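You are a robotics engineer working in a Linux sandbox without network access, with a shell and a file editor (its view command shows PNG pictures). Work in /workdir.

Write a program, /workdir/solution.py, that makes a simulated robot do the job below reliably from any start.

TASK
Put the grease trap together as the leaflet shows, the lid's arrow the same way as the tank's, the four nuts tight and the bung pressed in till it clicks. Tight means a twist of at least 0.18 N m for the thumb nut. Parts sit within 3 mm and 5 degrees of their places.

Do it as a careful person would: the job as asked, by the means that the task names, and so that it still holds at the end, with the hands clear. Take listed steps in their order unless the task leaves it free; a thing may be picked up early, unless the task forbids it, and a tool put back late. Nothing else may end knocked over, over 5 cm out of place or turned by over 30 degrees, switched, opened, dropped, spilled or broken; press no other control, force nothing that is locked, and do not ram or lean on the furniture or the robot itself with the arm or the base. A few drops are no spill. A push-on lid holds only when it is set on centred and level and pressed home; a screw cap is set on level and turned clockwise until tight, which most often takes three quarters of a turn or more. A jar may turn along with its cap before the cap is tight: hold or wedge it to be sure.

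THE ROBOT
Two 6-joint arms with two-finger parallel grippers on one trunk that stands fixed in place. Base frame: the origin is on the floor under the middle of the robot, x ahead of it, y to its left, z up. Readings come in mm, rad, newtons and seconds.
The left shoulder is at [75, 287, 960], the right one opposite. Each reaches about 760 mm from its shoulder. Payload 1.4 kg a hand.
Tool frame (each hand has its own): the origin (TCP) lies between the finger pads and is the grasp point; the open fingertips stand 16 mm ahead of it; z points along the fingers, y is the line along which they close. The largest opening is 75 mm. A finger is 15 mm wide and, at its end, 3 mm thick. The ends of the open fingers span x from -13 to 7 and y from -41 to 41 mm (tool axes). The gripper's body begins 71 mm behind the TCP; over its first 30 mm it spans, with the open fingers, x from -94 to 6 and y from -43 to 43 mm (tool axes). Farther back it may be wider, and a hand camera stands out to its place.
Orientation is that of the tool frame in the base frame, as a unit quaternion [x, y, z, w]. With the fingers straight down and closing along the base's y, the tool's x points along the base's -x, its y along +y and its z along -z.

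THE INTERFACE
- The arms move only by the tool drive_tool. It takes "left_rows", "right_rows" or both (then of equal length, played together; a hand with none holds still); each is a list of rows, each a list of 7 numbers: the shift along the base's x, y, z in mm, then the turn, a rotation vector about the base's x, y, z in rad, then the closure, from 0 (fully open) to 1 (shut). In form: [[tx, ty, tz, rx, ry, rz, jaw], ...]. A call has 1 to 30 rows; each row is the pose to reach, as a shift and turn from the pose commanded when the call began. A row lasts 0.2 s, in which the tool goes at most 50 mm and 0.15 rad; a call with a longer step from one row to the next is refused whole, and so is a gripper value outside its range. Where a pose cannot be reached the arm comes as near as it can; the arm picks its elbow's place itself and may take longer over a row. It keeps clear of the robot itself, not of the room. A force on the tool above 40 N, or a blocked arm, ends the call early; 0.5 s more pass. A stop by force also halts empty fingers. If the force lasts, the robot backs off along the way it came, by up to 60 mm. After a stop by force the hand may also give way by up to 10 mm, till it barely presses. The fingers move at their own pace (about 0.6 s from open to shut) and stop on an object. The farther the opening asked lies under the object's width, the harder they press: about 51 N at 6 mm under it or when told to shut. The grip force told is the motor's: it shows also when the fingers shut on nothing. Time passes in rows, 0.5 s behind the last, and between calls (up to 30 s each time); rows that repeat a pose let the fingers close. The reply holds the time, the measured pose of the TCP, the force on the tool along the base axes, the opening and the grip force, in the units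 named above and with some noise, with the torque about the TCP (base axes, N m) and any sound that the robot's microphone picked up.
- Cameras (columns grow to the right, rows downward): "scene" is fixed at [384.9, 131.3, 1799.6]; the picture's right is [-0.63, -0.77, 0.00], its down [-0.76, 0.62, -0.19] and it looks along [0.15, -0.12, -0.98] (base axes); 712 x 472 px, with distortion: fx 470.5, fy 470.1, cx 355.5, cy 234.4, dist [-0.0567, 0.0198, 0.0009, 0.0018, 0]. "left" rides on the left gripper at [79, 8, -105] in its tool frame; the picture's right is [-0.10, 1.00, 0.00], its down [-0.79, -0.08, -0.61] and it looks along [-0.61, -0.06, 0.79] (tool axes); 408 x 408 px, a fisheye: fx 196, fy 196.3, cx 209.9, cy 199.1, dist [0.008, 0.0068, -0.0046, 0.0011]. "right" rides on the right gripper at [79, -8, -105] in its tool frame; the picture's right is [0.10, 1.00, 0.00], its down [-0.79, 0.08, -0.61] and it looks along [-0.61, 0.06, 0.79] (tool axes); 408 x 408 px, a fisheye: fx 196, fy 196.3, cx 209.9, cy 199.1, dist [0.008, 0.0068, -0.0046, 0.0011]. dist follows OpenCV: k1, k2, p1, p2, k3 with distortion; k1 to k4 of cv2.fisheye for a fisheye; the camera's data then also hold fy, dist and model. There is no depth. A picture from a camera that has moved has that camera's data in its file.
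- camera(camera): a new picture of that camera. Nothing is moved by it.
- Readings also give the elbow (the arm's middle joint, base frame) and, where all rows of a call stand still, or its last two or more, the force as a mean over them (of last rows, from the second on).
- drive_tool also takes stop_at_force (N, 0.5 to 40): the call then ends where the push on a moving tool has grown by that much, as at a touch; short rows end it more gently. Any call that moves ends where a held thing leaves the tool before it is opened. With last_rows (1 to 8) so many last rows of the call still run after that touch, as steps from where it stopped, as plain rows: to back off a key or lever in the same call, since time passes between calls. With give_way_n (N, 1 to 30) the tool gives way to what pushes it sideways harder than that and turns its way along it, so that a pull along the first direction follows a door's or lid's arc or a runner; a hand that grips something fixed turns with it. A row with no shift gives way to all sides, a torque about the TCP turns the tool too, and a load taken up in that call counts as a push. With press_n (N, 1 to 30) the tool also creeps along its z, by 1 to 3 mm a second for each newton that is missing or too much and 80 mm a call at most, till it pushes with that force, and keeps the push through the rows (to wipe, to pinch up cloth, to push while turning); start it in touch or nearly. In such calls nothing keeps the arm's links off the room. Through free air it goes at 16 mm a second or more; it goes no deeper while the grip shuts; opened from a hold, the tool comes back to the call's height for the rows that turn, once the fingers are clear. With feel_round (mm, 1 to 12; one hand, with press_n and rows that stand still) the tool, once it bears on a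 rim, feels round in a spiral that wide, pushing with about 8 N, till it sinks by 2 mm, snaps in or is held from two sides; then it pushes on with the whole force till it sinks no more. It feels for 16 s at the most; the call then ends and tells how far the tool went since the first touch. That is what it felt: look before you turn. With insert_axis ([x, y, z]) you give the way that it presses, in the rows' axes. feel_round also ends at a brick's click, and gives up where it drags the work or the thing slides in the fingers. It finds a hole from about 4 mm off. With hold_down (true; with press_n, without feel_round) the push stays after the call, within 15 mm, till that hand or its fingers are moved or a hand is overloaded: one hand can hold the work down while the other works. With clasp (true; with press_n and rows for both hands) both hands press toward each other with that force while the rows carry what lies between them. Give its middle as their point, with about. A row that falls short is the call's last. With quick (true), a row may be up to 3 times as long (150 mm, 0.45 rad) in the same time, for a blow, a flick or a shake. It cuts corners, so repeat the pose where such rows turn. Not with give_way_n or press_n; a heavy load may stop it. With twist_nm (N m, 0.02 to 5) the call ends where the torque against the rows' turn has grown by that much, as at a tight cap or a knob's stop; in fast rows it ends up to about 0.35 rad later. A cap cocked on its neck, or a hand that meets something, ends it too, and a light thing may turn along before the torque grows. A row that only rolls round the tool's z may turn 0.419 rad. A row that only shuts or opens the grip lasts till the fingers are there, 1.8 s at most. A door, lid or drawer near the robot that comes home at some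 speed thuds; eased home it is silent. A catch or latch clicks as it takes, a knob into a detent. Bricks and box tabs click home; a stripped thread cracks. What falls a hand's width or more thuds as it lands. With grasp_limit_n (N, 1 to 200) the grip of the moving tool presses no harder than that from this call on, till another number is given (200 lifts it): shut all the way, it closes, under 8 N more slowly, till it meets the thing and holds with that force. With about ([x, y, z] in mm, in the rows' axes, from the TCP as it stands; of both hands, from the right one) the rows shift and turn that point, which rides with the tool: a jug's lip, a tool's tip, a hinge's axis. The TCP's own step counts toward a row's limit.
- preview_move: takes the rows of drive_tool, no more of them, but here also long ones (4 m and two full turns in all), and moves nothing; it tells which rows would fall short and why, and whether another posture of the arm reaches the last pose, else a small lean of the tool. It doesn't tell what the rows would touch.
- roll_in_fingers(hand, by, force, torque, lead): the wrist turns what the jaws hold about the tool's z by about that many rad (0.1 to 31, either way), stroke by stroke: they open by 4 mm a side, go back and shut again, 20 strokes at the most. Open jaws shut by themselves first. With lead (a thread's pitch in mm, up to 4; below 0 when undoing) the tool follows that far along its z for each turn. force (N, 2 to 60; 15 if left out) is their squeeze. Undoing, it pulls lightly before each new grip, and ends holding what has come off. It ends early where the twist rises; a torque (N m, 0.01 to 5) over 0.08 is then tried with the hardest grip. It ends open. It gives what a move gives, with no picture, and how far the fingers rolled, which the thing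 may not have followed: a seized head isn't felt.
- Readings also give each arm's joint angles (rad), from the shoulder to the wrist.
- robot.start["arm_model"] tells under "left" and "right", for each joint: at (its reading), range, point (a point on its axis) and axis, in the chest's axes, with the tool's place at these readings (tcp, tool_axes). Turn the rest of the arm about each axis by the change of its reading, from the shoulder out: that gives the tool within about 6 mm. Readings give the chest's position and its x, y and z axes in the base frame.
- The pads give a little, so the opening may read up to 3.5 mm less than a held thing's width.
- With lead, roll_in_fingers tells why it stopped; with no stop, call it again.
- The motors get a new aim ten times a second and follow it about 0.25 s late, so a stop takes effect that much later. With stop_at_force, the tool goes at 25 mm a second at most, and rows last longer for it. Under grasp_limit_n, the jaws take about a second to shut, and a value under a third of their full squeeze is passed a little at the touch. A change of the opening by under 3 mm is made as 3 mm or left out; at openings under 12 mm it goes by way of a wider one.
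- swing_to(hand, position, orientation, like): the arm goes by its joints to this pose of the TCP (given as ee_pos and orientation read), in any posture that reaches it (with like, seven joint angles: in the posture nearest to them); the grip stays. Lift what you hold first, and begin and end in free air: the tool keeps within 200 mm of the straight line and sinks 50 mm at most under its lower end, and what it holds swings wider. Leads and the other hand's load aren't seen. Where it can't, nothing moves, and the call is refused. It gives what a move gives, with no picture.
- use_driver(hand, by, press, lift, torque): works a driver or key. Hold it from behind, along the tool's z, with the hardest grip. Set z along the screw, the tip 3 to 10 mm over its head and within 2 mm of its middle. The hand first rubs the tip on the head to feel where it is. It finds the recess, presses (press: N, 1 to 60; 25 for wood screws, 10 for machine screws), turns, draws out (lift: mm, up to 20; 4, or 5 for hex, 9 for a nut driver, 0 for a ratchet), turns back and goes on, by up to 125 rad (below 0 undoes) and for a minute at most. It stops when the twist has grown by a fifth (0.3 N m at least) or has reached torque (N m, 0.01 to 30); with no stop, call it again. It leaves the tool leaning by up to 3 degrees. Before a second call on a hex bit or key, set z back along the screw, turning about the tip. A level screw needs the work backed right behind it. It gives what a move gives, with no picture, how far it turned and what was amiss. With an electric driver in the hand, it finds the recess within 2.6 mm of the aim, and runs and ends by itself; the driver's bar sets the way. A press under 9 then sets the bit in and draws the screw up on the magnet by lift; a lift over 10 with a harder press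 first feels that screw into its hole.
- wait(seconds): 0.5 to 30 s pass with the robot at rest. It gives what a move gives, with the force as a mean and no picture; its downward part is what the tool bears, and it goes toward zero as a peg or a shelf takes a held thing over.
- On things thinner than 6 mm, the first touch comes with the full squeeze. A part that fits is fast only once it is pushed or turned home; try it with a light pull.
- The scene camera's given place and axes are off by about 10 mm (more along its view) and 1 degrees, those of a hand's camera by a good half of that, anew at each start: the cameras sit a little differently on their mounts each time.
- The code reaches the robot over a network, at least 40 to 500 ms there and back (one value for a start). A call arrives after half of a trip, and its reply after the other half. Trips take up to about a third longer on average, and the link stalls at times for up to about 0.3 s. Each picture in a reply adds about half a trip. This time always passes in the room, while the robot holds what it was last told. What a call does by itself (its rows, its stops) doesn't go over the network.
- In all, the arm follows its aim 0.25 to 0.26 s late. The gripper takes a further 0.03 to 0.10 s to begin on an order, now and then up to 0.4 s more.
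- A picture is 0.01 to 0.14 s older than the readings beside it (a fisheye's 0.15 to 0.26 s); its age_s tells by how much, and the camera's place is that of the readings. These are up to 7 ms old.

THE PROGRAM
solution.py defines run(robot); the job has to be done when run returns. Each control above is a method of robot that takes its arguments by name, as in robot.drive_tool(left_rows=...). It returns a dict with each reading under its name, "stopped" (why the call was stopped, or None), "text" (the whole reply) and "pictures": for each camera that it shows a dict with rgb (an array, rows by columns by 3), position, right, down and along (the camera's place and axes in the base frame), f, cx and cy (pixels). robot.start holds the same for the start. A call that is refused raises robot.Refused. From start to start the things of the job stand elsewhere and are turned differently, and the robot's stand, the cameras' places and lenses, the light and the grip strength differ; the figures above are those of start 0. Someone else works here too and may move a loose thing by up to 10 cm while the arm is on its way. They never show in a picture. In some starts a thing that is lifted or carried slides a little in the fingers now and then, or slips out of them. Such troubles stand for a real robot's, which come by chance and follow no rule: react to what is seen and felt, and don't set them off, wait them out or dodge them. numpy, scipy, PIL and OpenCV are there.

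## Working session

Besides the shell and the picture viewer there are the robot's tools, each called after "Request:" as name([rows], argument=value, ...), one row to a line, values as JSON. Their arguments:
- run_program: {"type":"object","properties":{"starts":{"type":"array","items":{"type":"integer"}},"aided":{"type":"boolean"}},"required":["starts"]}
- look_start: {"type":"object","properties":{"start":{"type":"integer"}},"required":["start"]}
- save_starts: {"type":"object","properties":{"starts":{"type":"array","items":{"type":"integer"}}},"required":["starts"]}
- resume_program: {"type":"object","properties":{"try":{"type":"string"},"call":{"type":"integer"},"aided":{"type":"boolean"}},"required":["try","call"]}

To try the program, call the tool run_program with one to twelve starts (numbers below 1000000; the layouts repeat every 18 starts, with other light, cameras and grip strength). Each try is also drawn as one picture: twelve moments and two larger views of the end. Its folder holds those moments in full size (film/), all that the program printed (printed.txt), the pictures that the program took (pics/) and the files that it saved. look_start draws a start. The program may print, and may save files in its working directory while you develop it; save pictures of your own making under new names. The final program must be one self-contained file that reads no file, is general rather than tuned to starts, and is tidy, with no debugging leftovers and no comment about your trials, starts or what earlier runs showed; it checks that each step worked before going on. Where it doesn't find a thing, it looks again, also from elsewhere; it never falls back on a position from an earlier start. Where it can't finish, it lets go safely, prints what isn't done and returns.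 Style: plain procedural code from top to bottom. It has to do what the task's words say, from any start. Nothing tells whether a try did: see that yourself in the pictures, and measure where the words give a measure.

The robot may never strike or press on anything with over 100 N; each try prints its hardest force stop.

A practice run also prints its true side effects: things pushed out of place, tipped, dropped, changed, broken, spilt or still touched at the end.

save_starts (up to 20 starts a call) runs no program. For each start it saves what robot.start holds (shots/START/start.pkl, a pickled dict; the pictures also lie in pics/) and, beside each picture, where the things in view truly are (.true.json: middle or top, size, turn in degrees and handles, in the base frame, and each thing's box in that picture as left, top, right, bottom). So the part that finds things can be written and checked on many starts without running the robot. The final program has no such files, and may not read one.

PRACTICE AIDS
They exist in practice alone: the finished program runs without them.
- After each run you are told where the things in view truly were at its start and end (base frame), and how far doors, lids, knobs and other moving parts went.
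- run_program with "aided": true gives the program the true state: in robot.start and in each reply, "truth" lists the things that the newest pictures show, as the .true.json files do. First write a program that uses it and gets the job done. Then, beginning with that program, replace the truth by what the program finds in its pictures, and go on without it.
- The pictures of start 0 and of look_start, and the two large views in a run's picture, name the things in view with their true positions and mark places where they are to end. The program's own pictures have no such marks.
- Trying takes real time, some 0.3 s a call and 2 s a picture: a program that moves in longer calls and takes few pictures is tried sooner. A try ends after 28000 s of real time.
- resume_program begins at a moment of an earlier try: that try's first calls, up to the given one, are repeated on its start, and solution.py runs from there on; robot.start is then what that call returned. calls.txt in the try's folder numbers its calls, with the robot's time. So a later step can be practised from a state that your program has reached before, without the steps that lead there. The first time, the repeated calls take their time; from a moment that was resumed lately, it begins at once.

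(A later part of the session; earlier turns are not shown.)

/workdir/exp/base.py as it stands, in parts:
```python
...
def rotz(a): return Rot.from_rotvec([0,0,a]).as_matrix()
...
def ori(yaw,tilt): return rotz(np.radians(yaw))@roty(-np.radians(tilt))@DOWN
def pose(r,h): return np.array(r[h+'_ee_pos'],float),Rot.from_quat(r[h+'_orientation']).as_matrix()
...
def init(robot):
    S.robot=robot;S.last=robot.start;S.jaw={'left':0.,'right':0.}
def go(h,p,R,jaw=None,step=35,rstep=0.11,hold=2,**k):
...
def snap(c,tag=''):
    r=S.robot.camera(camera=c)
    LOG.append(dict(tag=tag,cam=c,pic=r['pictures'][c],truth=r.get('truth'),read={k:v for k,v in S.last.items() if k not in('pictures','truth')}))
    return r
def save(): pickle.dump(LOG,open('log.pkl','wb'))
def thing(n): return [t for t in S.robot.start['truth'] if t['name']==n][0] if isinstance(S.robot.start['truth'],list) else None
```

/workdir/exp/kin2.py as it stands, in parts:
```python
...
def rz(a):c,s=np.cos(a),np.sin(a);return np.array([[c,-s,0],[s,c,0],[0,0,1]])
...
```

```bash
cd /workdir; head -34 runs/004_start1/printed.txt | cut -c1-170 | sed -e 's/got \[[^]]*\]//' -e 's/cmd \[ *\([-0-9.]*\)[^]]*\]/cmd \1/'
```

```text
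start cmd 0.  [ -5.5 -11.4  -8.7   7.4  -7.2  -4.6] dp [0.5 1.3 6.6] [0.4, 0.8, 1.6] [-0.04, 0.03, 0.01] 3.7
step cmd 5.  [-2.  -5.5 -1.6  1.3 -5.9 -3.4] dp [0.2 0.  2.5] [2.3, 1.7, 1.7] [-0.04, 0.01, -0.07] 4.7
step cmd 10.  [ 1.6 -2.2  8.7  1.5 -2.9  5. ] dp [-2.3 -1.7 -1.7] [-4.6, -0.4, -0.2] [-0.02, -0.03, 0.04] 5.7
step cmd 15.  [ 9.   1.6 11.1  6.9  8.2  6.7] dp [-4.1 -3.2 -3.9] [-3.0, -0.3, 1.0] [0.01, -0.05, -0.01] 6.6
step cmd 20.  [ 9.2  6.9 14.5 10.4  7.7  8.3] dp [-6.  -3.7 -7. ] [0.2, 1.5, 0.8] [-0.02, 0.01, -0.09] 7.6
step cmd 25.  [22.  12.7 19.2 19.4 19.4 22.8] dp [ -8.7  -7.8 -10.6] [-4.0, -0.1, 0.9] [0.01, -0.03, 0.0] 8.6
step cmd 30.  [22.8 21.7 19.5 27.  19.5 22.7] dp [-10.9  -8.4 -14.2] [-0.6, 0.8, 0.5] [-0.01, 0.0, -0.04] 9.6
step cmd 35.  [29.9 25.1 28.3 29.9 27.5 26.2] dp [-13.9 -10.4 -17.8] [-0.8, -0.3, 0.4] [0.01, -0.05, -0.01] 10.5
step cmd 30.  [28.  24.9 28.1 32.5 26.8 28.3] dp [-14.5  -9.9 -17.7] [-3.1, -0.5, -0.7] [0.0, -0.03, -0.02] 11.5
step cmd 25.  [26.2 24.8 27.7 28.5 27.7 26.8] dp [-13.6  -8.9 -17.5] [-1.9, -0.4, -0.6] [0.05, -0.03, -0.01] 12.5
step cmd 20.  [21.3 24.4 25.3 29.4 21.1 26.1] dp [-13.3  -8.  -16.8] [2.5, -1.1, 0.0] [0.0, 0.06, 0.04] 13.6
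step cmd 15.  [16.9 24.7 17.5 25.8 20.8 23.1] dp [-10.6  -5.8 -14.8] [-1.9, -1.9, -0.6] [-0.01, 0.02, 0.0] 14.5
step cmd 10.  [16.  22.2 19.2 14.9 18.2 14.9] dp [ -8.6  -5.3 -14.1] [1.2, -0.9, -0.3] [0.02, 0.04, 0.01] 15.5
step cmd 5.  [11.8 22.9  6.  14.1 16.7 14.6] dp [ -5.   -3.3 -10.8] [-1.0, -0.6, -1.0] [0.05, 0.0, 0.05] 16.4
step cmd 0.  [ 7.2 18.6  5.5  8.9 13.2  7.5] dp [-3.9 -1.6 -8.9] [3.4, -0.6, -1.3] [0.02, 0.05, 0.05] 17.4
step cmd -5.  [ 1.1 12.4  1.3  1.7  4.3 -3. ] dp [-1.3  0.2 -5.2] [5.3, -0.3, -0.2] [0.03, 0.02, 0.03] 18.6
step cmd -10.  [-4.5  7.6 -1.7 -2.2 -0.4 -4.6] dp [ 0.3  2.  -2.4] [1.2, -1.2, -0.2] [0.05, 0.07, 0.03] 19.6
step cmd -15.  [-8.2  3.2 -4.7 -5.9 -0.8 -6. ] dp [1.8 3.8 0.3] [-0.2, -0.9, -0.4] [0.03, 0.01, 0.03] 20.5
step cmd -20.  [-14.2  -1.8 -13.  -11.2  -7.6 -14.6] dp [4.9 6.  4.8] [4.0, -0.2, -1.1] [0.03, 0.03, 0.04] 2
step cmd -25.  [-19.1 -11.3 -15.1 -19.8 -13.  -17.2] dp [7.4 7.7 9.5] [-3.5, -0.6, -2.8] [0.03, -0.01, 0.05]
step cmd -30.  [-26.2 -18.4 -21.7 -31.5 -21.  -25.6] dp [11.4 10.4 14.8] [3.5, -0.5, -0.2] [0.0, 0.03, 0.03]
step cmd -35.  [-31.8 -22.2 -25.5 -36.5 -29.1 -31.9] dp [13.2 12.  17.7] [4.7, 0.7, 0.2] [0.03, 0.06, 0.01] 
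step cmd -40.  [-37.  -21.8 -33.1 -32.5 -34.3 -34.5] dp [13.8 13.6 19.6] [0.4, 0.4, -1.4] [-0.01, 0.01, 0.01
step cmd -35.  [-35.4 -21.5 -32.7 -32.5 -31.7 -33.4] dp [13.8 13.3 19.4] [1.3, 0.0, -1.4] [0.0, 0.01, 0.01] 
step cmd -30.  [-31.3 -22.  -30.9 -31.9 -33.3 -33.3] dp [13.6 11.2 19. ] [-1.5, 0.8, -0.7] [-0.01, -0.04, -0
step cmd -25.  [-31.3 -22.2 -29.9 -28.4 -32.  -33.2] dp [12.5 11.2 18.6] [2.1, 0.5, 0.8] [-0.01, -0.03, -0.0
step cmd -20.  [-25.8 -21.  -29.9 -23.3 -23.8 -22.2] dp [11.8  9.7 17.9] [1.5, 0.7, 0.9] [0.01, 0.01, -0.02]
step cmd -15.  [-20.4 -21.7 -23.1 -20.3 -22.4 -21.5] dp [ 9.8  7.2 16. ] [4.1, 1.8, 2.0] [-0.02, 0.02, -0.05
step cmd -10.  [-15.4 -16.6 -18.3  -9.7 -16.2 -14.6] dp [ 6.4  5.3 12.1] [-4.1, 0.5, -0.6] [-0.03, -0.05, -0
step cmd -5.  [-13.5 -13.5 -14.2  -6.6 -17.7 -12.3] dp [4.8 3.9 9.5] [2.0, 0.0, 1.8] [-0.02, 0.02, -0.04] 32.1
step cmd 0.  [ -4.7 -11.5  -4.5  -6.2  -4.6  -2.6] dp [2.7 1.7 6. ] [-0.9, -0.6, 0.9] [-0.06, -0.01, -0.04] 33.1
time_s: 36.9
left_ee_pos: [465.5, 374.6, 935.8]
left_orientation: [-0.37, 0.911, 0.062, 0.171]
```

```bash
cd /workdir; cat > exp/e3.py <<'EOF'
def run(robot):
    init(robot)
    b=thing('grease trap tank');a=b['yaw'];c=np.array(b['centre'][:2]+[752.])
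    B=rotz(np.radians(a))
    def W(u,v,z): return c+B@[u,v,z]
    for h in ('left','right'): snap(h,'start')
    V={'left':[(0,0,260,90,15),(0,30,200,90,10),(-60,40,175,90,20),(60,40,175,90,20),(0,60,175,90,5),(0,-30,200,90,30),(-30,0,175,45,15),(30,10,175,20,15),(-30,20,185,135,15),(0,-100,170,90,35),(-100,-110,130,90,25),(-100,-130,70,90,25),(-230,-40,150,90,0),(-260,30,110,90,0),(-260,-40,110,60,10)],
       'right':[(0,-20,240,90,25),(90,-110,130,90,25),(100,-130,70,90,25),(210,-100,150,90,10),(210,-70,130,120,10),(320,-100,130,90,10),(240,-10,150,90,20),(230,-10,150,130,25),(210,-120,150,170,30),(40,0,190,130,30)]}
    for h in V:
        for u,v,z,y,t in V[h]:
            go(h,W(u,v,z),ori(a+y,t));snap(h,'view')
        p,R=pose(robot.start,h)
        if h=='left':
            go(h,W(-260,-40,260),ori(a+90,10))
            for j in (0.3,0.62,0.85,1.):
                go(h,W(-260,-40,260),ori(a+90,10),jaw=j,hold=5);snap(h,'jaw')
            go(h,W(-300,-60,260),ori(a+90,10),jaw=0.)
    h='right'
    go(h,W(0,0,160),ori(a+90,15),jaw=1.);go(h,W(0,0,95),ori(a+90,15));snap(h,'in')
    for i in range(3):
        go(h,W(0,-75,95),ori(a+90,15),step=5,stop_at_force=12);r=snap(h,'push');print([t for t in r['truth'] if 'tank' in t['name'] or 'board' in t['name']])
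    go(h,W(0,0,95),ori(a+90,15));go(h,W(0,0,200),ori(a+90,15))
    save()
EOF
cat exp/base.py exp/kin2.py exp/e3.py > solution.py
```

```text
(no output)
```

Request:
run_program(starts=[11], aided=true)

```text
start 11: the program ran to its end; ended at 91 s after 73 calls; force stops 0; side effects: none; picture: runs/005_start11/film.png
truly, at the start (base frame, mm): grease trap tank middle [445.0, -15.0, 818.0], turned -87.0 degrees; perforated screen middle [486.0, -303.0, 797.0], turned -87.0 degrees; arched baffle middle [480.0, -204.0, 798.0], turned -87.0 degrees; low weir middle [483.0, -254.0, 788.0], turned -87.0 degrees; crumb strainer middle [341.0, -237.0, 798.0], turned 3.0 degrees; outlet pipe middle [347.0, -346.0, 792.0], turned -87.0 degrees; trap lid middle [388.0, 244.0, 768.0], turned 3.0 degrees; thumb nut middle [291.0, 101.0, 761.0], turned -87.0 degrees; thumb nut middle [295.0, 41.0, 761.0], turned -87.0 degrees; thumb nut middle [298.0, -19.0, 761.0], turned -87.0 degrees; thumb nut middle [302.0, -79.0, 761.0], turned -87.0 degrees; inspection bung middle [305.0, -139.0, 765.0], turned -87.0 degrees; white parts board middle [403.0, -18.0, 754.0], turned -87.0 degrees
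truly, at the end (base frame, mm): grease trap tank middle [445.0, -15.0, 818.0], turned -87.0 degrees; perforated screen middle [486.0, -303.0, 797.0], turned -87.0 degrees; arched baffle middle [480.0, -204.0, 798.0], turned -87.0 degrees; low weir middle [483.0, -254.0, 788.0], turned -87.0 degrees; crumb strainer middle [348.0, -267.0, 798.0], turned 4.0 degrees; outlet pipe middle [347.0, -346.0, 792.0], turned -87.0 degrees; trap lid middle [388.0, 244.0, 768.0], turned 3.0 degrees; thumb nut middle [291.0, 101.0, 761.0], turned -87.0 degrees; thumb nut middle [295.0, 41.0, 761.0], turned -87.0 degrees; thumb nut middle [298.0, -19.0, 761.0], turned -87.0 degrees; thumb nut middle [301.0, -79.0, 761.0], turned -87.0 degrees; inspection bung middle [305.0, -139.0, 765.0], turned -87.0 degrees; white parts board middle [403.0, -18.0, 754.0], turned -87.0 degrees; tart middle [516.0, 433.0, 754.0], turned 147.0 degrees; grease trap leaflet middle [767.0, 1.0, 873.0], turned -97.0 degrees; tart middle [600.0, 432.0, 754.0], turned -99.0 degrees
err [7.15 1.61 1.  ] [-0.21 -1.28 -0.37] F [0.8, 1.4, -0.2] stop None pics [] t 66.0
go right [ 336.16 -230.99  902.  ] err [ 2.14 -2.11 -3.  ] [-0.59  0.33  0.28] F [2.9, 0.5, 0.2] stop None pics [] t 69.0
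go right [447.09 -54.95 942.  ] err [-4.89 -1.45  3.  ] [ 0.98 -0.56  0.1 ] F [-3.3, -3.3, -1.2] stop None pics [] t 72.0
go right [445. -15. 912.] err [1.  1.2 2.6] [0.4  0.42 0.06] F [-3.5, -3.7, -1.5] stop None pics [] t 75.0
go right [445. -15. 847.] err [2.  2.6 6.3] [ 0.64 -0.16  0.09] F [1.4, 0.4, 0.7] stop None pics [] t 76.6
go right [370.1  -18.93 847.  ] err [36.4  -0.47 -8.7 ] [ 0.52 -5.85 -2.26] F [-2.8, -2.4, -1.1] stop stopped in row 17 (right hand): the force on the tool changed by as much as was asked; the commanded pose now lies on the row's line, as far along as the tool got pics [] t 81.2
[{'name': 'grease trap tank', 'centre': [445.0, -15.0, 818.0], 'size': [264.0, 172.0, 132.0], 'yaw': -87.0, 'tilt': 0, 'foot_top_z': [752.0, 884.0]}, {'name': 'white parts board', 'centre': [403.0, -18.0, 754.0], 'size': [720.0, 280.0, 28.0], 'yaw': -87.0, 'tilt': 0, 'foot_top_z': [740.0, 768.0]}]
go right [370.1  -18.93 847.  ] err [37.1   2.23 -3.3 ] [ 1.08 -6.29 -2.07] F [-0.2, -0.5, 0.0] stop stopped in row 9 (right hand): the force on the tool changed by as much as was asked; the commanded pose now lies on the row's line, as far along as the tool got pics [] t 84.2
[{'name': 'grease trap tank', 'centre': [445.0, -15.0, 818.0], 'size': [264.0, 172.0, 132.0], 'yaw': -87.0, 'tilt': 0, 'foot_top_z': [752.0, 884.0]}, {'name': 'white parts board', 'centre': [403.0, -18.0, 754.0], 'size': [720.0, 280.0, 28.0], 'yaw': -87.0, 'tilt': 0, 'foot_top_z': [740.0, 768.0]}]
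go right [370.1  -18.93 847.  ] err [35.5   1.53 -1.7 ] [ 1.19 -6.17 -2.05] F [-0.7, -0.3, -0.7] stop stopped in row 8 (right hand): the force on the tool changed by as much as was asked; the commanded pose now lies on the row's line, as far along as the tool got pics [] t 87.0
[{'name': 'grease trap tank', 'centre': [445.0, -15.0, 818.0], 'size': [264.0, 172.0, 132.0], 'yaw': -87.0, 'tilt': 0, 'foot_top_z': [752.0, 884.0]}, {'name': 'white parts board', 'centre': [403.0, -18.0, 754.0], 'size': [720.0, 280.0, 28.0], 'yaw': -87.0, 'tilt': 0, 'foot_top_z': [740.0, 768.0]}]
go right [445. -15. 847.] err [-5.9  0.8  2.4] [-0.04  0.41 -0.12] F [-4.6, -3.6, -1.5] stop None pics [] t 89.0
go right [445. -15. 952.] err [-0.2 -1.3 -1.5] [0.01 0.39 0.36] F [-4.1, -1.9, -1.1] stop None pics [] t 90.7
```

```bash
cd /workdir; cat > tl.py <<'EOF'
import pickle,cv2,numpy as np,glob,sys
np.set_printoptions(precision=2,suppress=True,linewidth=200)
def rundir(n): return glob.glob('/workdir/runs/%03d_*'%int(n))[0]
def load(n): return pickle.load(open(rundir(n)+'/log.pkl','rb'))
def sheet(ims,cols,scale=1.,path='/workdir/v/a.png',labels=None,gamma=1.):
    out=[]
    for i,im in enumerate(ims):
        im=np.ascontiguousarray(im[:,:,::-1])
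        if gamma!=1: im=(255*(im/255.)**gamma).astype(np.uint8)
        if scale!=1: im=cv2.resize(im,None,fx=scale,fy=scale,interpolation=cv2.INTER_CUBIC if scale>1 else cv2.INTER_AREA)
        if labels is not None: cv2.putText(im,str(labels[i]),(4,16),0,0.5,(0,255,0),1)
        out.append(im)
    H=max(o.shape[0] for o in out);W=max(o.shape[1] for o in out)
    out=[np.pad(o,((0,H-o.shape[0]),(0,W-o.shape[1]),(0,0))) for o in out]
    while len(out)%cols: out.append(np.zeros_like(out[0]))
    cv2.imwrite(path,np.vstack([np.hstack(out[i:i+cols]) for i in range(0,len(out),cols)]))
EOF
python3 -c "
from tl import *
L=load(5)
for i,l in enumerate(L): print(i,l['cam'],l['tag'],l['read']['time_s'],[t['centre'] for t in l['truth'] if 'strain' in t['name']],end='; ')
sheet([l['pic']['rgb'] for l in L[2:17]],5,1,labels=range(2,17),gamma=.8)
sheet([l['pic']['rgb'] for l in L[17:32]],5,1,'v/b.png',labels=range(17,32),gamma=.8)
"
```

```text
0 left start 0.0 [[341.0, -237.0, 798.0]]; 1 right start 0.0 [[341.0, -237.0, 798.0]]; 2 left view 2.2 [[341.0, -237.0, 798.0]]; 3 left view 3.8 [[341.0, -237.0, 798.0]]; 4 left view 6.2 [[341.0, -237.0, 798.0]]; 5 left view 7.8 [[341.0, -237.0, 798.0]]; 6 left view 9.2 [[341.0, -237.0, 798.0]]; 7 left view 10.8 [[341.0, -237.0, 798.0]]; 8 left view 13.9 [[341.0, -237.0, 798.0]]; 9 left view 15.9 [[341.0, -237.0, 798.0]]; 10 left view 20.4 [[341.0, -237.0, 798.0]]; 11 left view 21.9 [[341.0, -237.0, 798.0]]; 12 left view 23.4 [[341.0, -237.0, 798.0]]; 13 left view 24.7 [[341.0, -237.0, 798.0]]; 14 left view 27.8 [[341.0, -237.0, 798.0]]; 15 left view 29.9 [[341.0, -237.0, 798.0]]; 16 left view 32.5 [[341.0, -237.0, 798.0]]; 17 left jaw 37.0 [[341.0, -237.0, 798.0]]; 18 left jaw 39.4 [[341.0, -237.0, 798.0]]; 19 left jaw 41.8 [[341.0, -237.0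, 798.0]]; 20 left jaw 44.2 [[341.0, -237.0, 798.0]]; 21 right view 48.6 [[341.0, -237.0, 798.0]]; 22 right view 51.1 [[341.0, -237.0, 798.0]]; 23 right view 53.1 [[341.0, -237.0, 798.0]]; 24 right view 55.5 [[348.0, -267.0, 798.0]]; 25 right view 58.0 [[348.0, -267.0, 798.0]]; 26 right view 60.6 [[348.0, -267.0, 798.0]]; 27 right view 63.0 [[348.0, -267.0, 798.0]]; 28 right view 66.0 [[348.0, -267.0, 798.0]]; 29 right view 69.0 [[348.0, -267.0, 798.0]]; 30 right view 72.0 [[348.0, -267.0, 798.0]]; 31 right in 76.6 [[348.0, -267.0, 798.0]]; 32 right push 81.2 [[348.0, -267.0, 798.0]]; 33 right push 84.2 [[348.0, -267.0, 798.0]]; 34 right push 87.0 [[348.0, -267.0, 798.0]]; 
```

View /workdir/v/a.png

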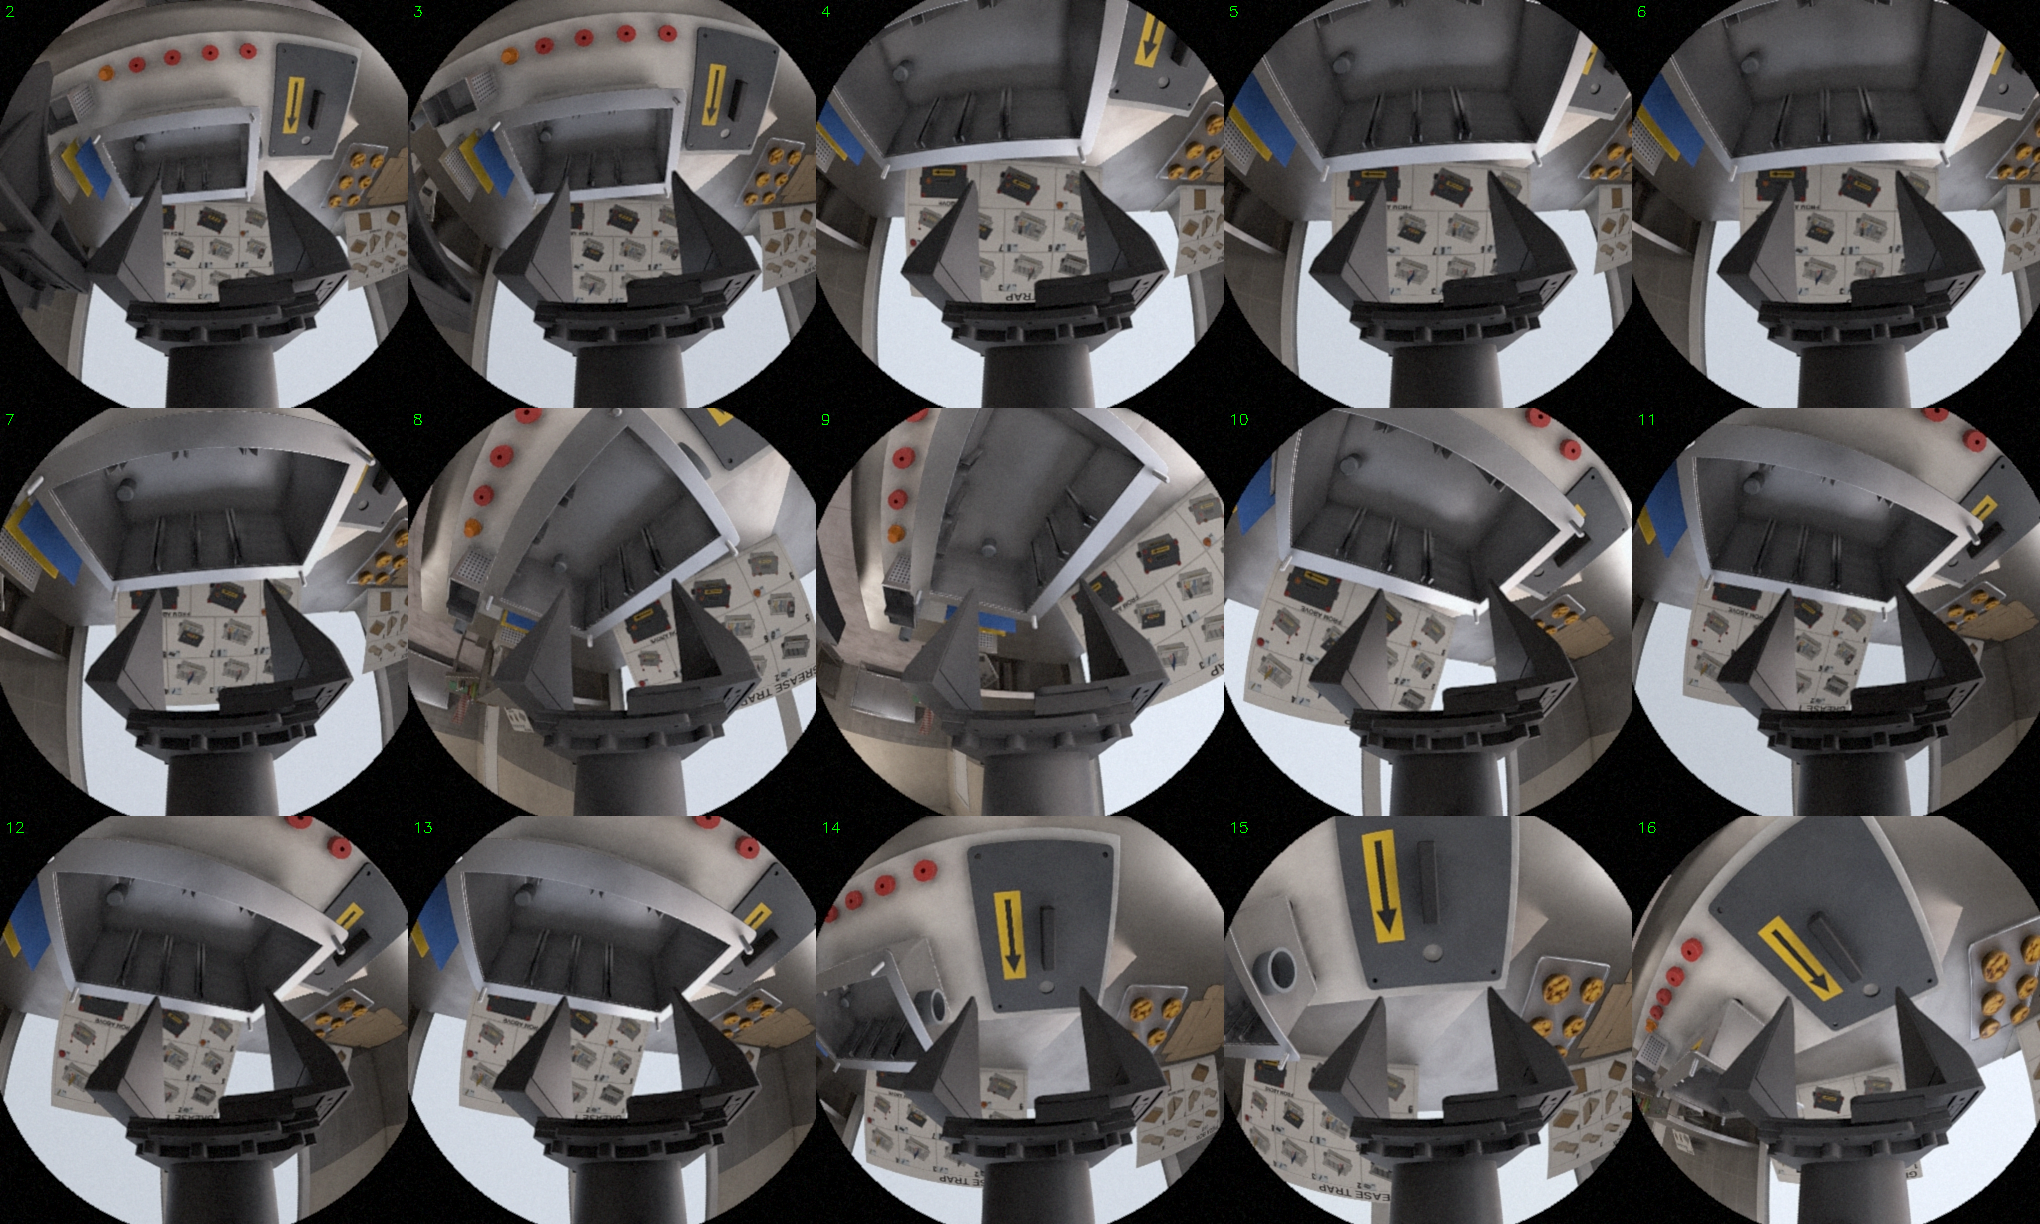

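View /workdir/v/b.png

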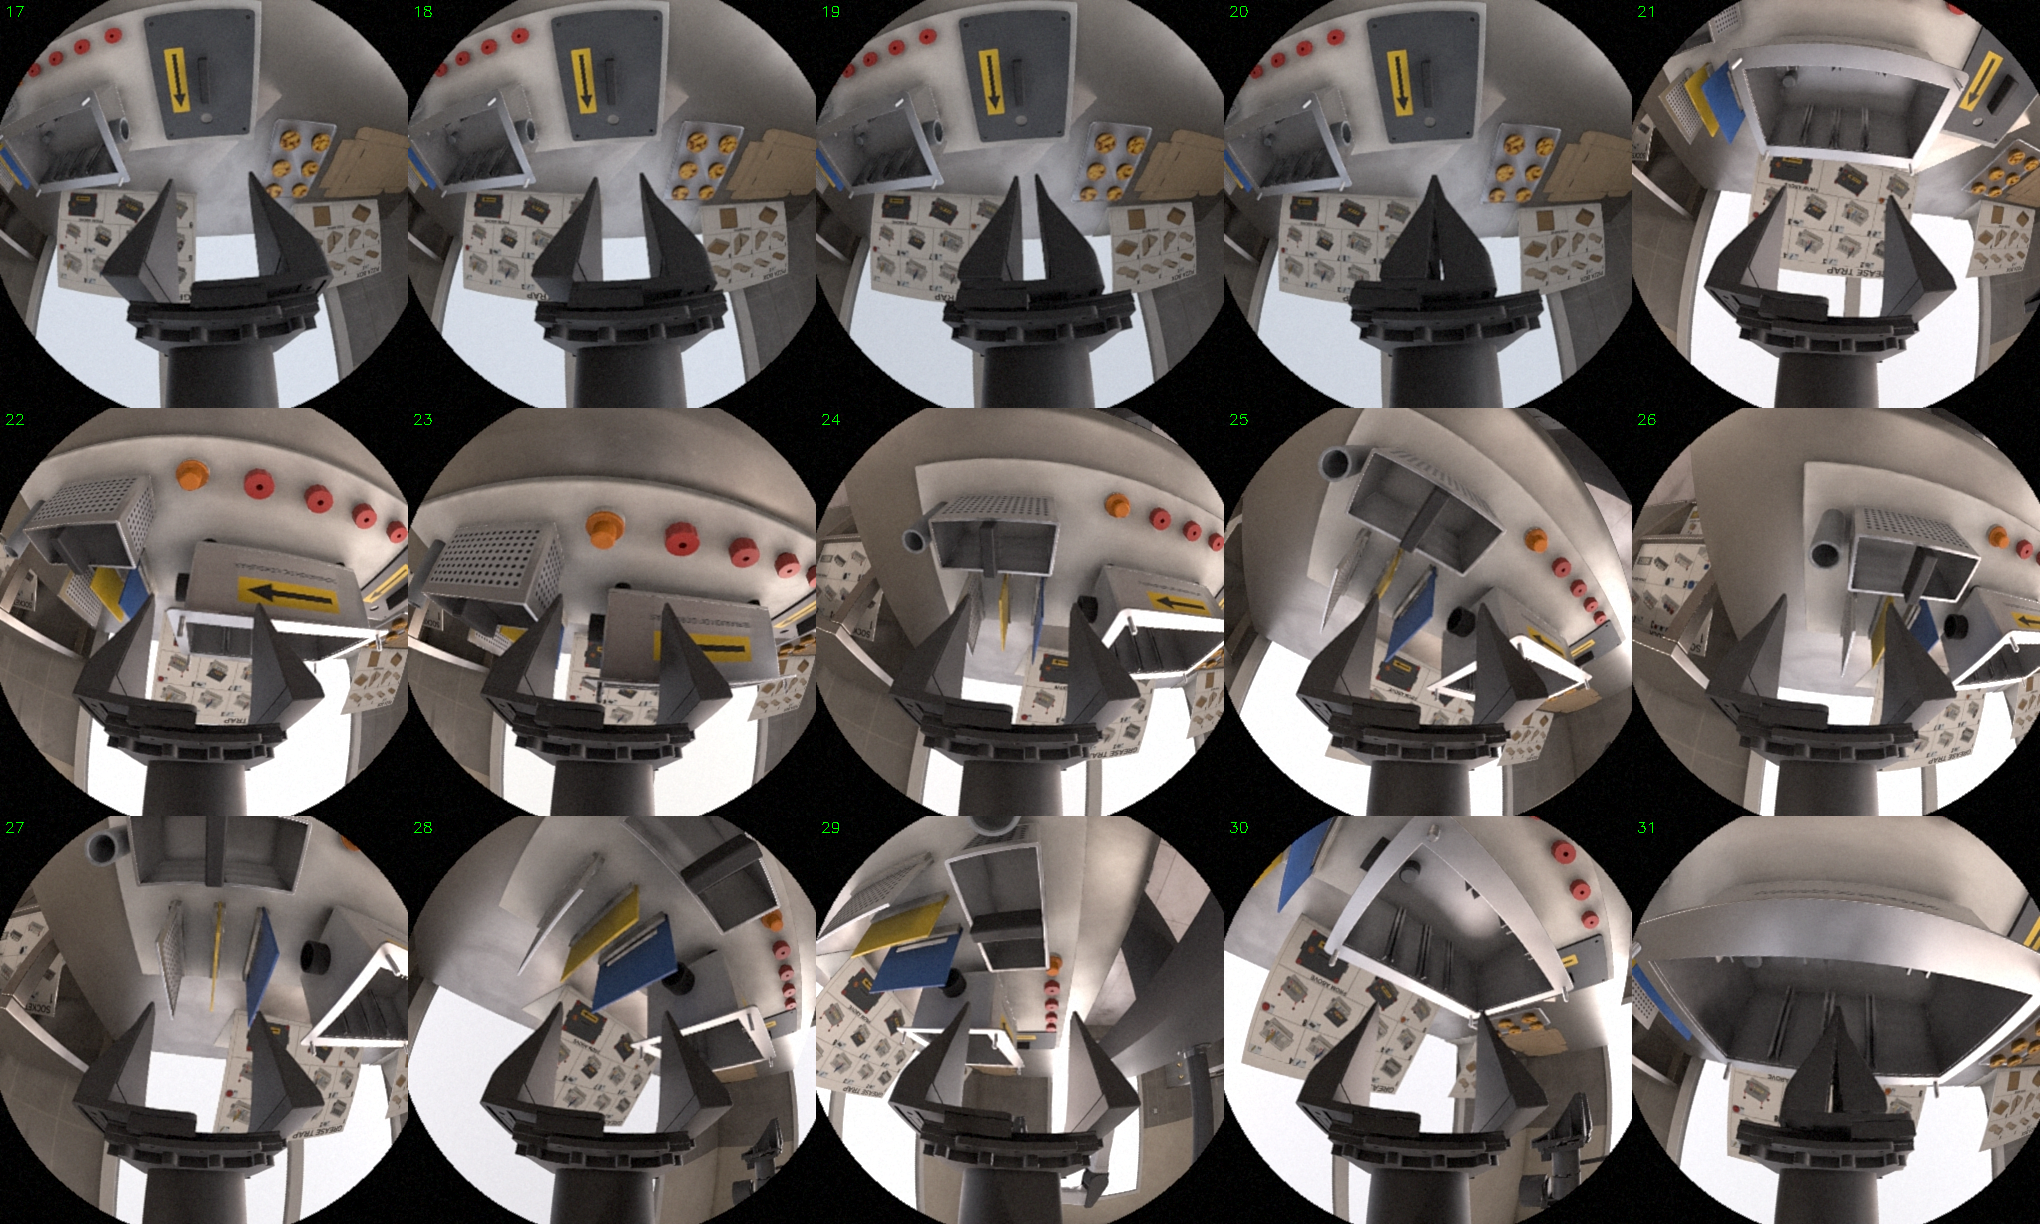

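```bash
cd /workdir; cat > vis0.py <<'EOF'
import numpy as np, cv2
from scipy.spatial.transform import Rotation as Rot
from scipy.ndimage import map_coordinates, uniform_filter1d
from scipy.optimize import least_squares
import sys; sys.path.insert(0,'/workdir/exp')
from kin2 import *
def T(R=np.eye(3),p=(0,0,0)):
    M=np.eye(4);M[:3,:3]=R;M[:3,3]=p;return M
def inv(M): return T(M[:3,:3].T,-M[:3,:3].T@M[:3,3])
def tf(M,P): return np.asarray(P,float)@M[:3,:3].T+M[:3,3]
def dT(x): return T(Rot.from_rotvec(x[3:6]).as_matrix(),x[:3])
def campose(pic):
    u,_,v=np.linalg.svd(np.column_stack([pic['right'],pic['down'],pic['along']]));return T(u@v,pic['position'])
def proj(pic,X):
    k=pic['dist']
    if pic['model']=='fisheye':
        r=np.hypot(X[...,0],X[...,1])+1e-9;t=np.arctan2(r,X[...,2]);t2=t*t
        s=t*(1+t2*(k[0]+t2*(k[1]+t2*(k[2]+t2*k[3]))))/r;x=X[...,0]*s;y=X[...,1]*s
    else:
        a=X[...,0]/X[...,2];b=X[...,1]/X[...,2];r2=a*a+b*b;s=1+r2*(k[0]+r2*(k[1]+r2*k[4]))
        x=a*s+2*k[2]*a*b+k[3]*(r2+2*a*a);y=b*s+k[2]*(r2+2*b*b)+2*k[3]*a*b
    return np.stack([pic['cx']+pic['f']*x,pic['cy']+pic['fy']*y],-1)
def ray(pic,uv):
    uv=np.asarray(uv,float);x=(uv[...,0]-pic['cx'])/pic['f'];y=(uv[...,1]-pic['cy'])/pic['fy'];k=pic['dist']
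    d=np.hypot(x,y)+1e-12;t=d.copy()
    for _ in range(8): t2=t*t;t=d/(1+t2*(k[0]+t2*(k[1]+t2*(k[2]+t2*k[3]))))
    return np.stack([np.sin(t)*x/d,np.sin(t)*y/d,np.cos(t)],-1)
def ortho(pic,C,o,ex,ey,w,h,s):
    a,b=np.meshgrid(np.arange(0,w,1/s),np.arange(0,h,1/s))
    P=np.array(o)+a[...,None]*np.array(ex)+b[...,None]*np.array(ey)
    uv=proj(pic,tf(inv(C),P)).astype(np.float32)
    return cv2.remap(pic['rgb'],uv[...,0],uv[...,1],cv2.INTER_CUBIC)
def zoom(pic,x0,y0,w,h,s,grid=10,gamma=.8):
    im=cv2.resize(pic['rgb'][y0:y0+h,x0:x0+w],None,fx=s,fy=s,interpolation=cv2.INTER_CUBIC)
    im=(255*(im/255.)**gamma).astype(np.uint8)
    return im
def tankframe(l):
    t=[t for t in l['truth'] if 'tank' in t['name']][0]
    return T(rz(np.radians(t['yaw'])),t['centre'][:2]+[752.])
EOF
python3 -c "
from tl import *;from vis0 import *
L=load(5)
sheet([zoom(L[3]['pic'],50,0,330,230,3),zoom(L[21]['pic'],50,0,330,230,3),zoom(L[7]['pic'],0,20,408,200,2.5),zoom(L[30]['pic'],70,0,330,230,3)],2)
"
```

```text
(no output)
```

View /workdir/v/a.png

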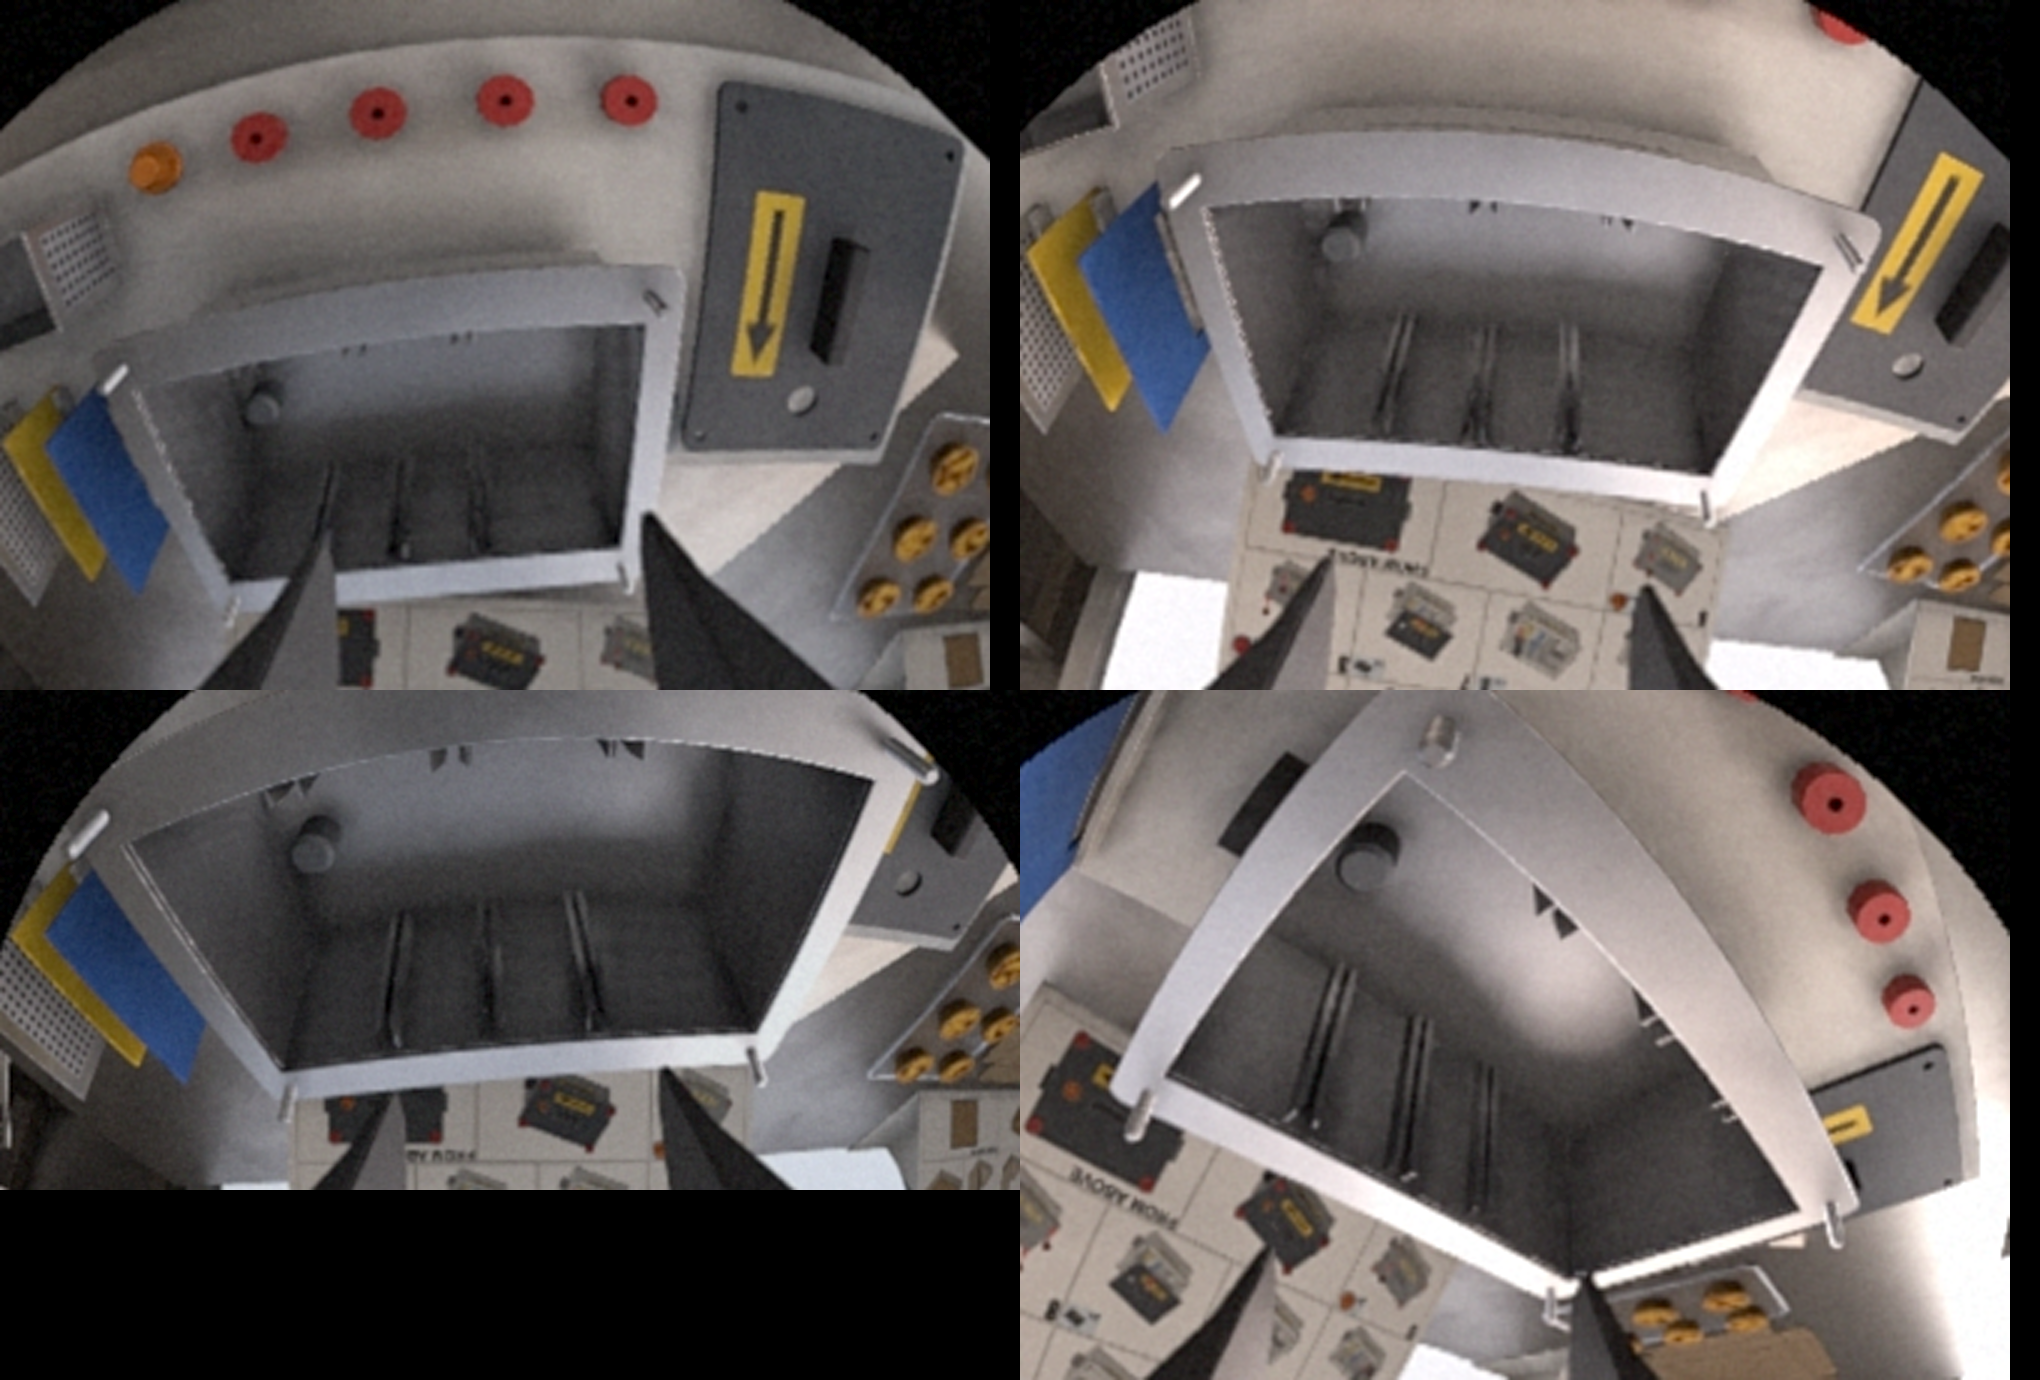

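```bash
cd /workdir; cat > ba0.py <<'EOF'
from tl import *;from vis0 import *
L=load(5)
conv={3:(0,0,3,50,0),21:(1020,0,3,50,0),7:(0,690,2.5,0,20),30:(1020,690,3,70,0)}
O={3:dict(ipm=(131,385),imm=(645,325),imp=(619,548),ipp=(230,583),bpm=(124,370),tpm=(105,388),bmm=(648,293),tmm=(662,307),bmp=(620,566),tmp=(626,588),sp=(262,408),n0=(631,101),n1=(506,101),n2=(377,114),n3=(256,138)),
21:dict(ipm=(1203,208),imm=(1823,266),imp=(1711,475),ipp=(1276,436),bpm=(1194,180),tpm=(1174,203),bmm=(1841,237),tmm=(1859,265),bmp=(1707,492),tmp=(1709,523),bpp=(1277,455),tpp=(1268,477),sp=(1341,243),g2=(1408,316),g1=(1489,323),g0=(1569,325)),
7:dict(ipm=(122,848),imm=(874,780),imp=(758,1033),ipp=(284,1071),bpm=(104,816),tpm=(73,850),bmm=(889,742),tmm=(929,772),bmp=(754,1050),tmp=(760,1080),bpp=(291,1088),tpp=(285,1116),sp=(314,853),g2=(402,912),g1=(488,901),g0=(574,894)),
30:dict(ipm=(1405,771),imm=(1799,1212),ipp=(1168,1076),bpm=(1441,728),tpm=(1436,745),bpp=(1149,1098),tpp=(1134,1131),bmm=(1833,1208),tmm=(1836,1240),bmp=(1551,1294),tmp=(1552,1322),sp=(1364,865),g2=(1343,968),g1=(1419,1017),g0=(1487,1065),n2=(1835,804),n1=(1884,919),n0=(1913,1010))}
g0=dict(iu=105,iv=64,zf=114,su=112,sv=76,spu=85,spv=0,spz=25,g0=-30,g1=10,g2=50,gv=56,gz=8,zt=132)
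names=list(g0)
def pt(k,g):
    s={'p':1,'m':-1}
    if k[0]=='i': return [s[k[1]]*g['iu'],s[k[2]]*g['iv'],g['zf']]
    if k[0]=='b': return [s[k[1]]*g['su'],s[k[2]]*g['sv'],g['zf']]
    if k[0]=='t': return [s[k[1]]*g['su'],s[k[2]]*g['sv'],g['zt']]
    if k=='sp': return [g['spu'],g['spv'],g['spz']]
    if k[0]=='g': return [g[k],g['gv'],g['gz']]
    return [-125+60*int(k[1]),-147,18]
def res(x):
    g=dict(zip(names,x));r=[]
    for j,v in enumerate(O):
        C=inv(tankframe(L[v]))@campose(L[v]['pic'])@dT(x[len(names)+6*j:][:6]);ox,oy,s,x0,y0=conv[v]
        for k,(X,Y) in O[v].items():
            r+=list(proj(L[v]['pic'],tf(inv(C),pt(k,g)))-[(X-ox+.5)/s-.5+x0,(Y-oy+.5)/s-.5+y0])
    return np.array(r+[(g['zt']-131.5)*1])
s=least_squares(res,np.r_[list(g0.values()),np.zeros(24)],loss='soft_l1',x_scale=np.r_[np.ones(len(names)),np.tile([1,1,1,.005,.005,.005],4)])
print({k:round(float(v),1) for k,v in zip(names,s.x)},np.sqrt(np.mean(s.fun**2)));print(s.x[len(names):].reshape(4,6)*[1,1,1,57.3,57.3,57.3])
ims=[]
for j,v in enumerate(O):
    C=inv(tankframe(L[v]))@campose(L[v]['pic'])@dT(s.x[len(names)+6*j:][:6])
    if v in(21,30): ims.append(ortho(L[v]['pic'],C,[-140,100,s.x[2]],[1,0,0],[0,-1,0],280,200,3))
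sheet(ims,2)
EOF
python3 ba0.py
```

```text
{'iu': 106.4, 'iv': 61.4, 'zf': 114.5, 'su': 107.7, 'sv': 73.8, 'spu': 84.8, 'spv': 1.2, 'spz': 35.2, 'g0': -35.1, 'g1': 10.9, 'g2': 57.1, 'gv': 58.4, 'gz': 16.6, 'zt': 131.1} 0.5641721426479561
[[-9.41 -0.53  5.69 -2.29  3.15 -0.09]
 [10.18 -9.39 -0.13 -0.62 -2.69 -1.09]
 [-6.96 -0.75  6.67 -2.37  2.8  -0.3 ]
 [ 8.64 -4.25  0.02  1.99 -2.78 -0.78]]
```

View /workdir/v/a.png

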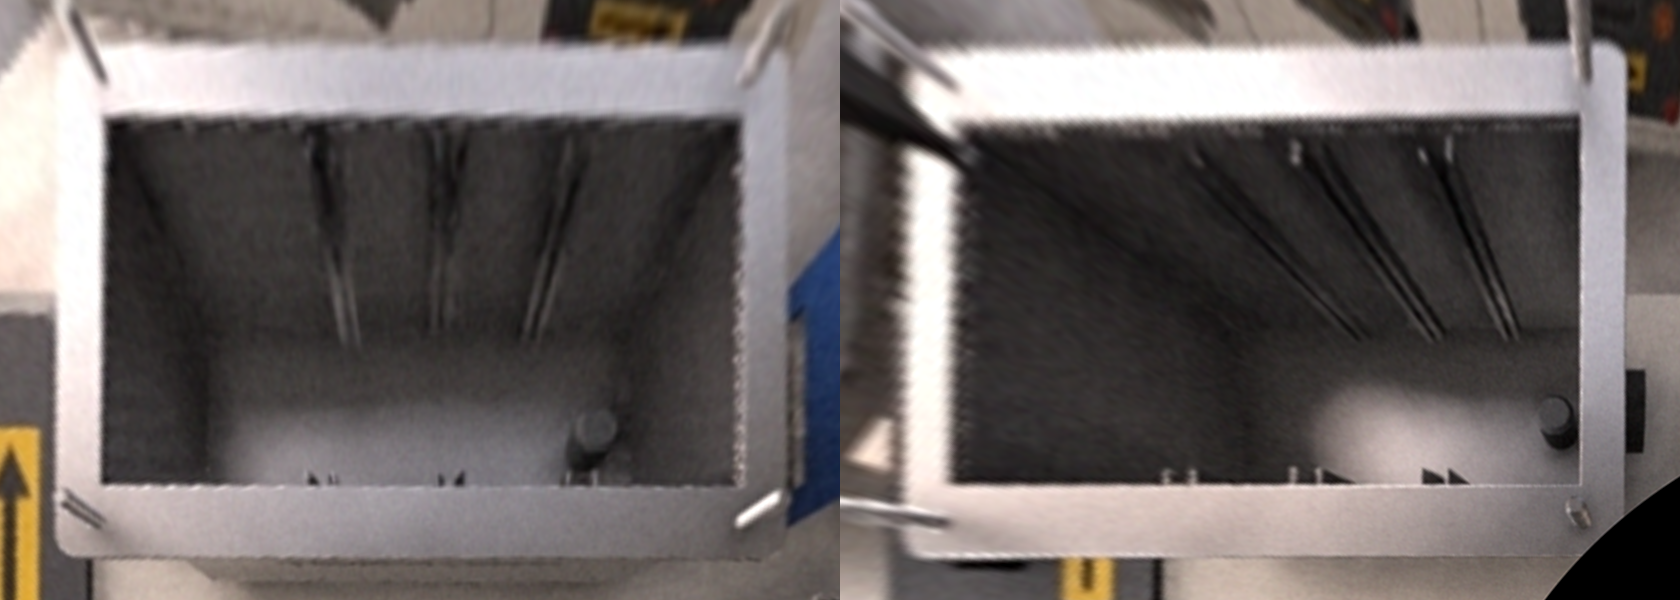

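```bash
cd /workdir; tail -14 runs/005_start11/calls.txt; cat > exp/e4.py <<'EOF'
def run(robot):
    init(robot)
    print(robot.start['text'][:300])
    for i in range(4):
        r=robot.drive_tool(right_rows=[[-3.*k,0,0,0,0,0,1] for k in range(1,7)]+[[-18,0,0,0,0,0,1]]*2)
        print(r['right_ee_pos'],r['right_contact_force'],r['right_wrist_torque'],r['stopped'])
        r=robot.camera(camera='right');print([t['centre'] for t in r['truth'] if 'tank' in t['name'] or 'board' in t['name']])
EOF
cat exp/base.py exp/kin2.py exp/e4.py > solution.py
```

```text
60 69.3 s camera
61 72.0 s drive_tool
62 72.3 s camera
63 75.0 s drive_tool
64 76.6 s drive_tool
65 76.9 s camera
66 81.2 s drive_tool
67 81.5 s camera
68 84.2 s drive_tool
69 84.5 s camera
70 87.0 s drive_tool
71 87.2 s camera
72 89.0 s drive_tool
73 90.7 s drive_tool
```

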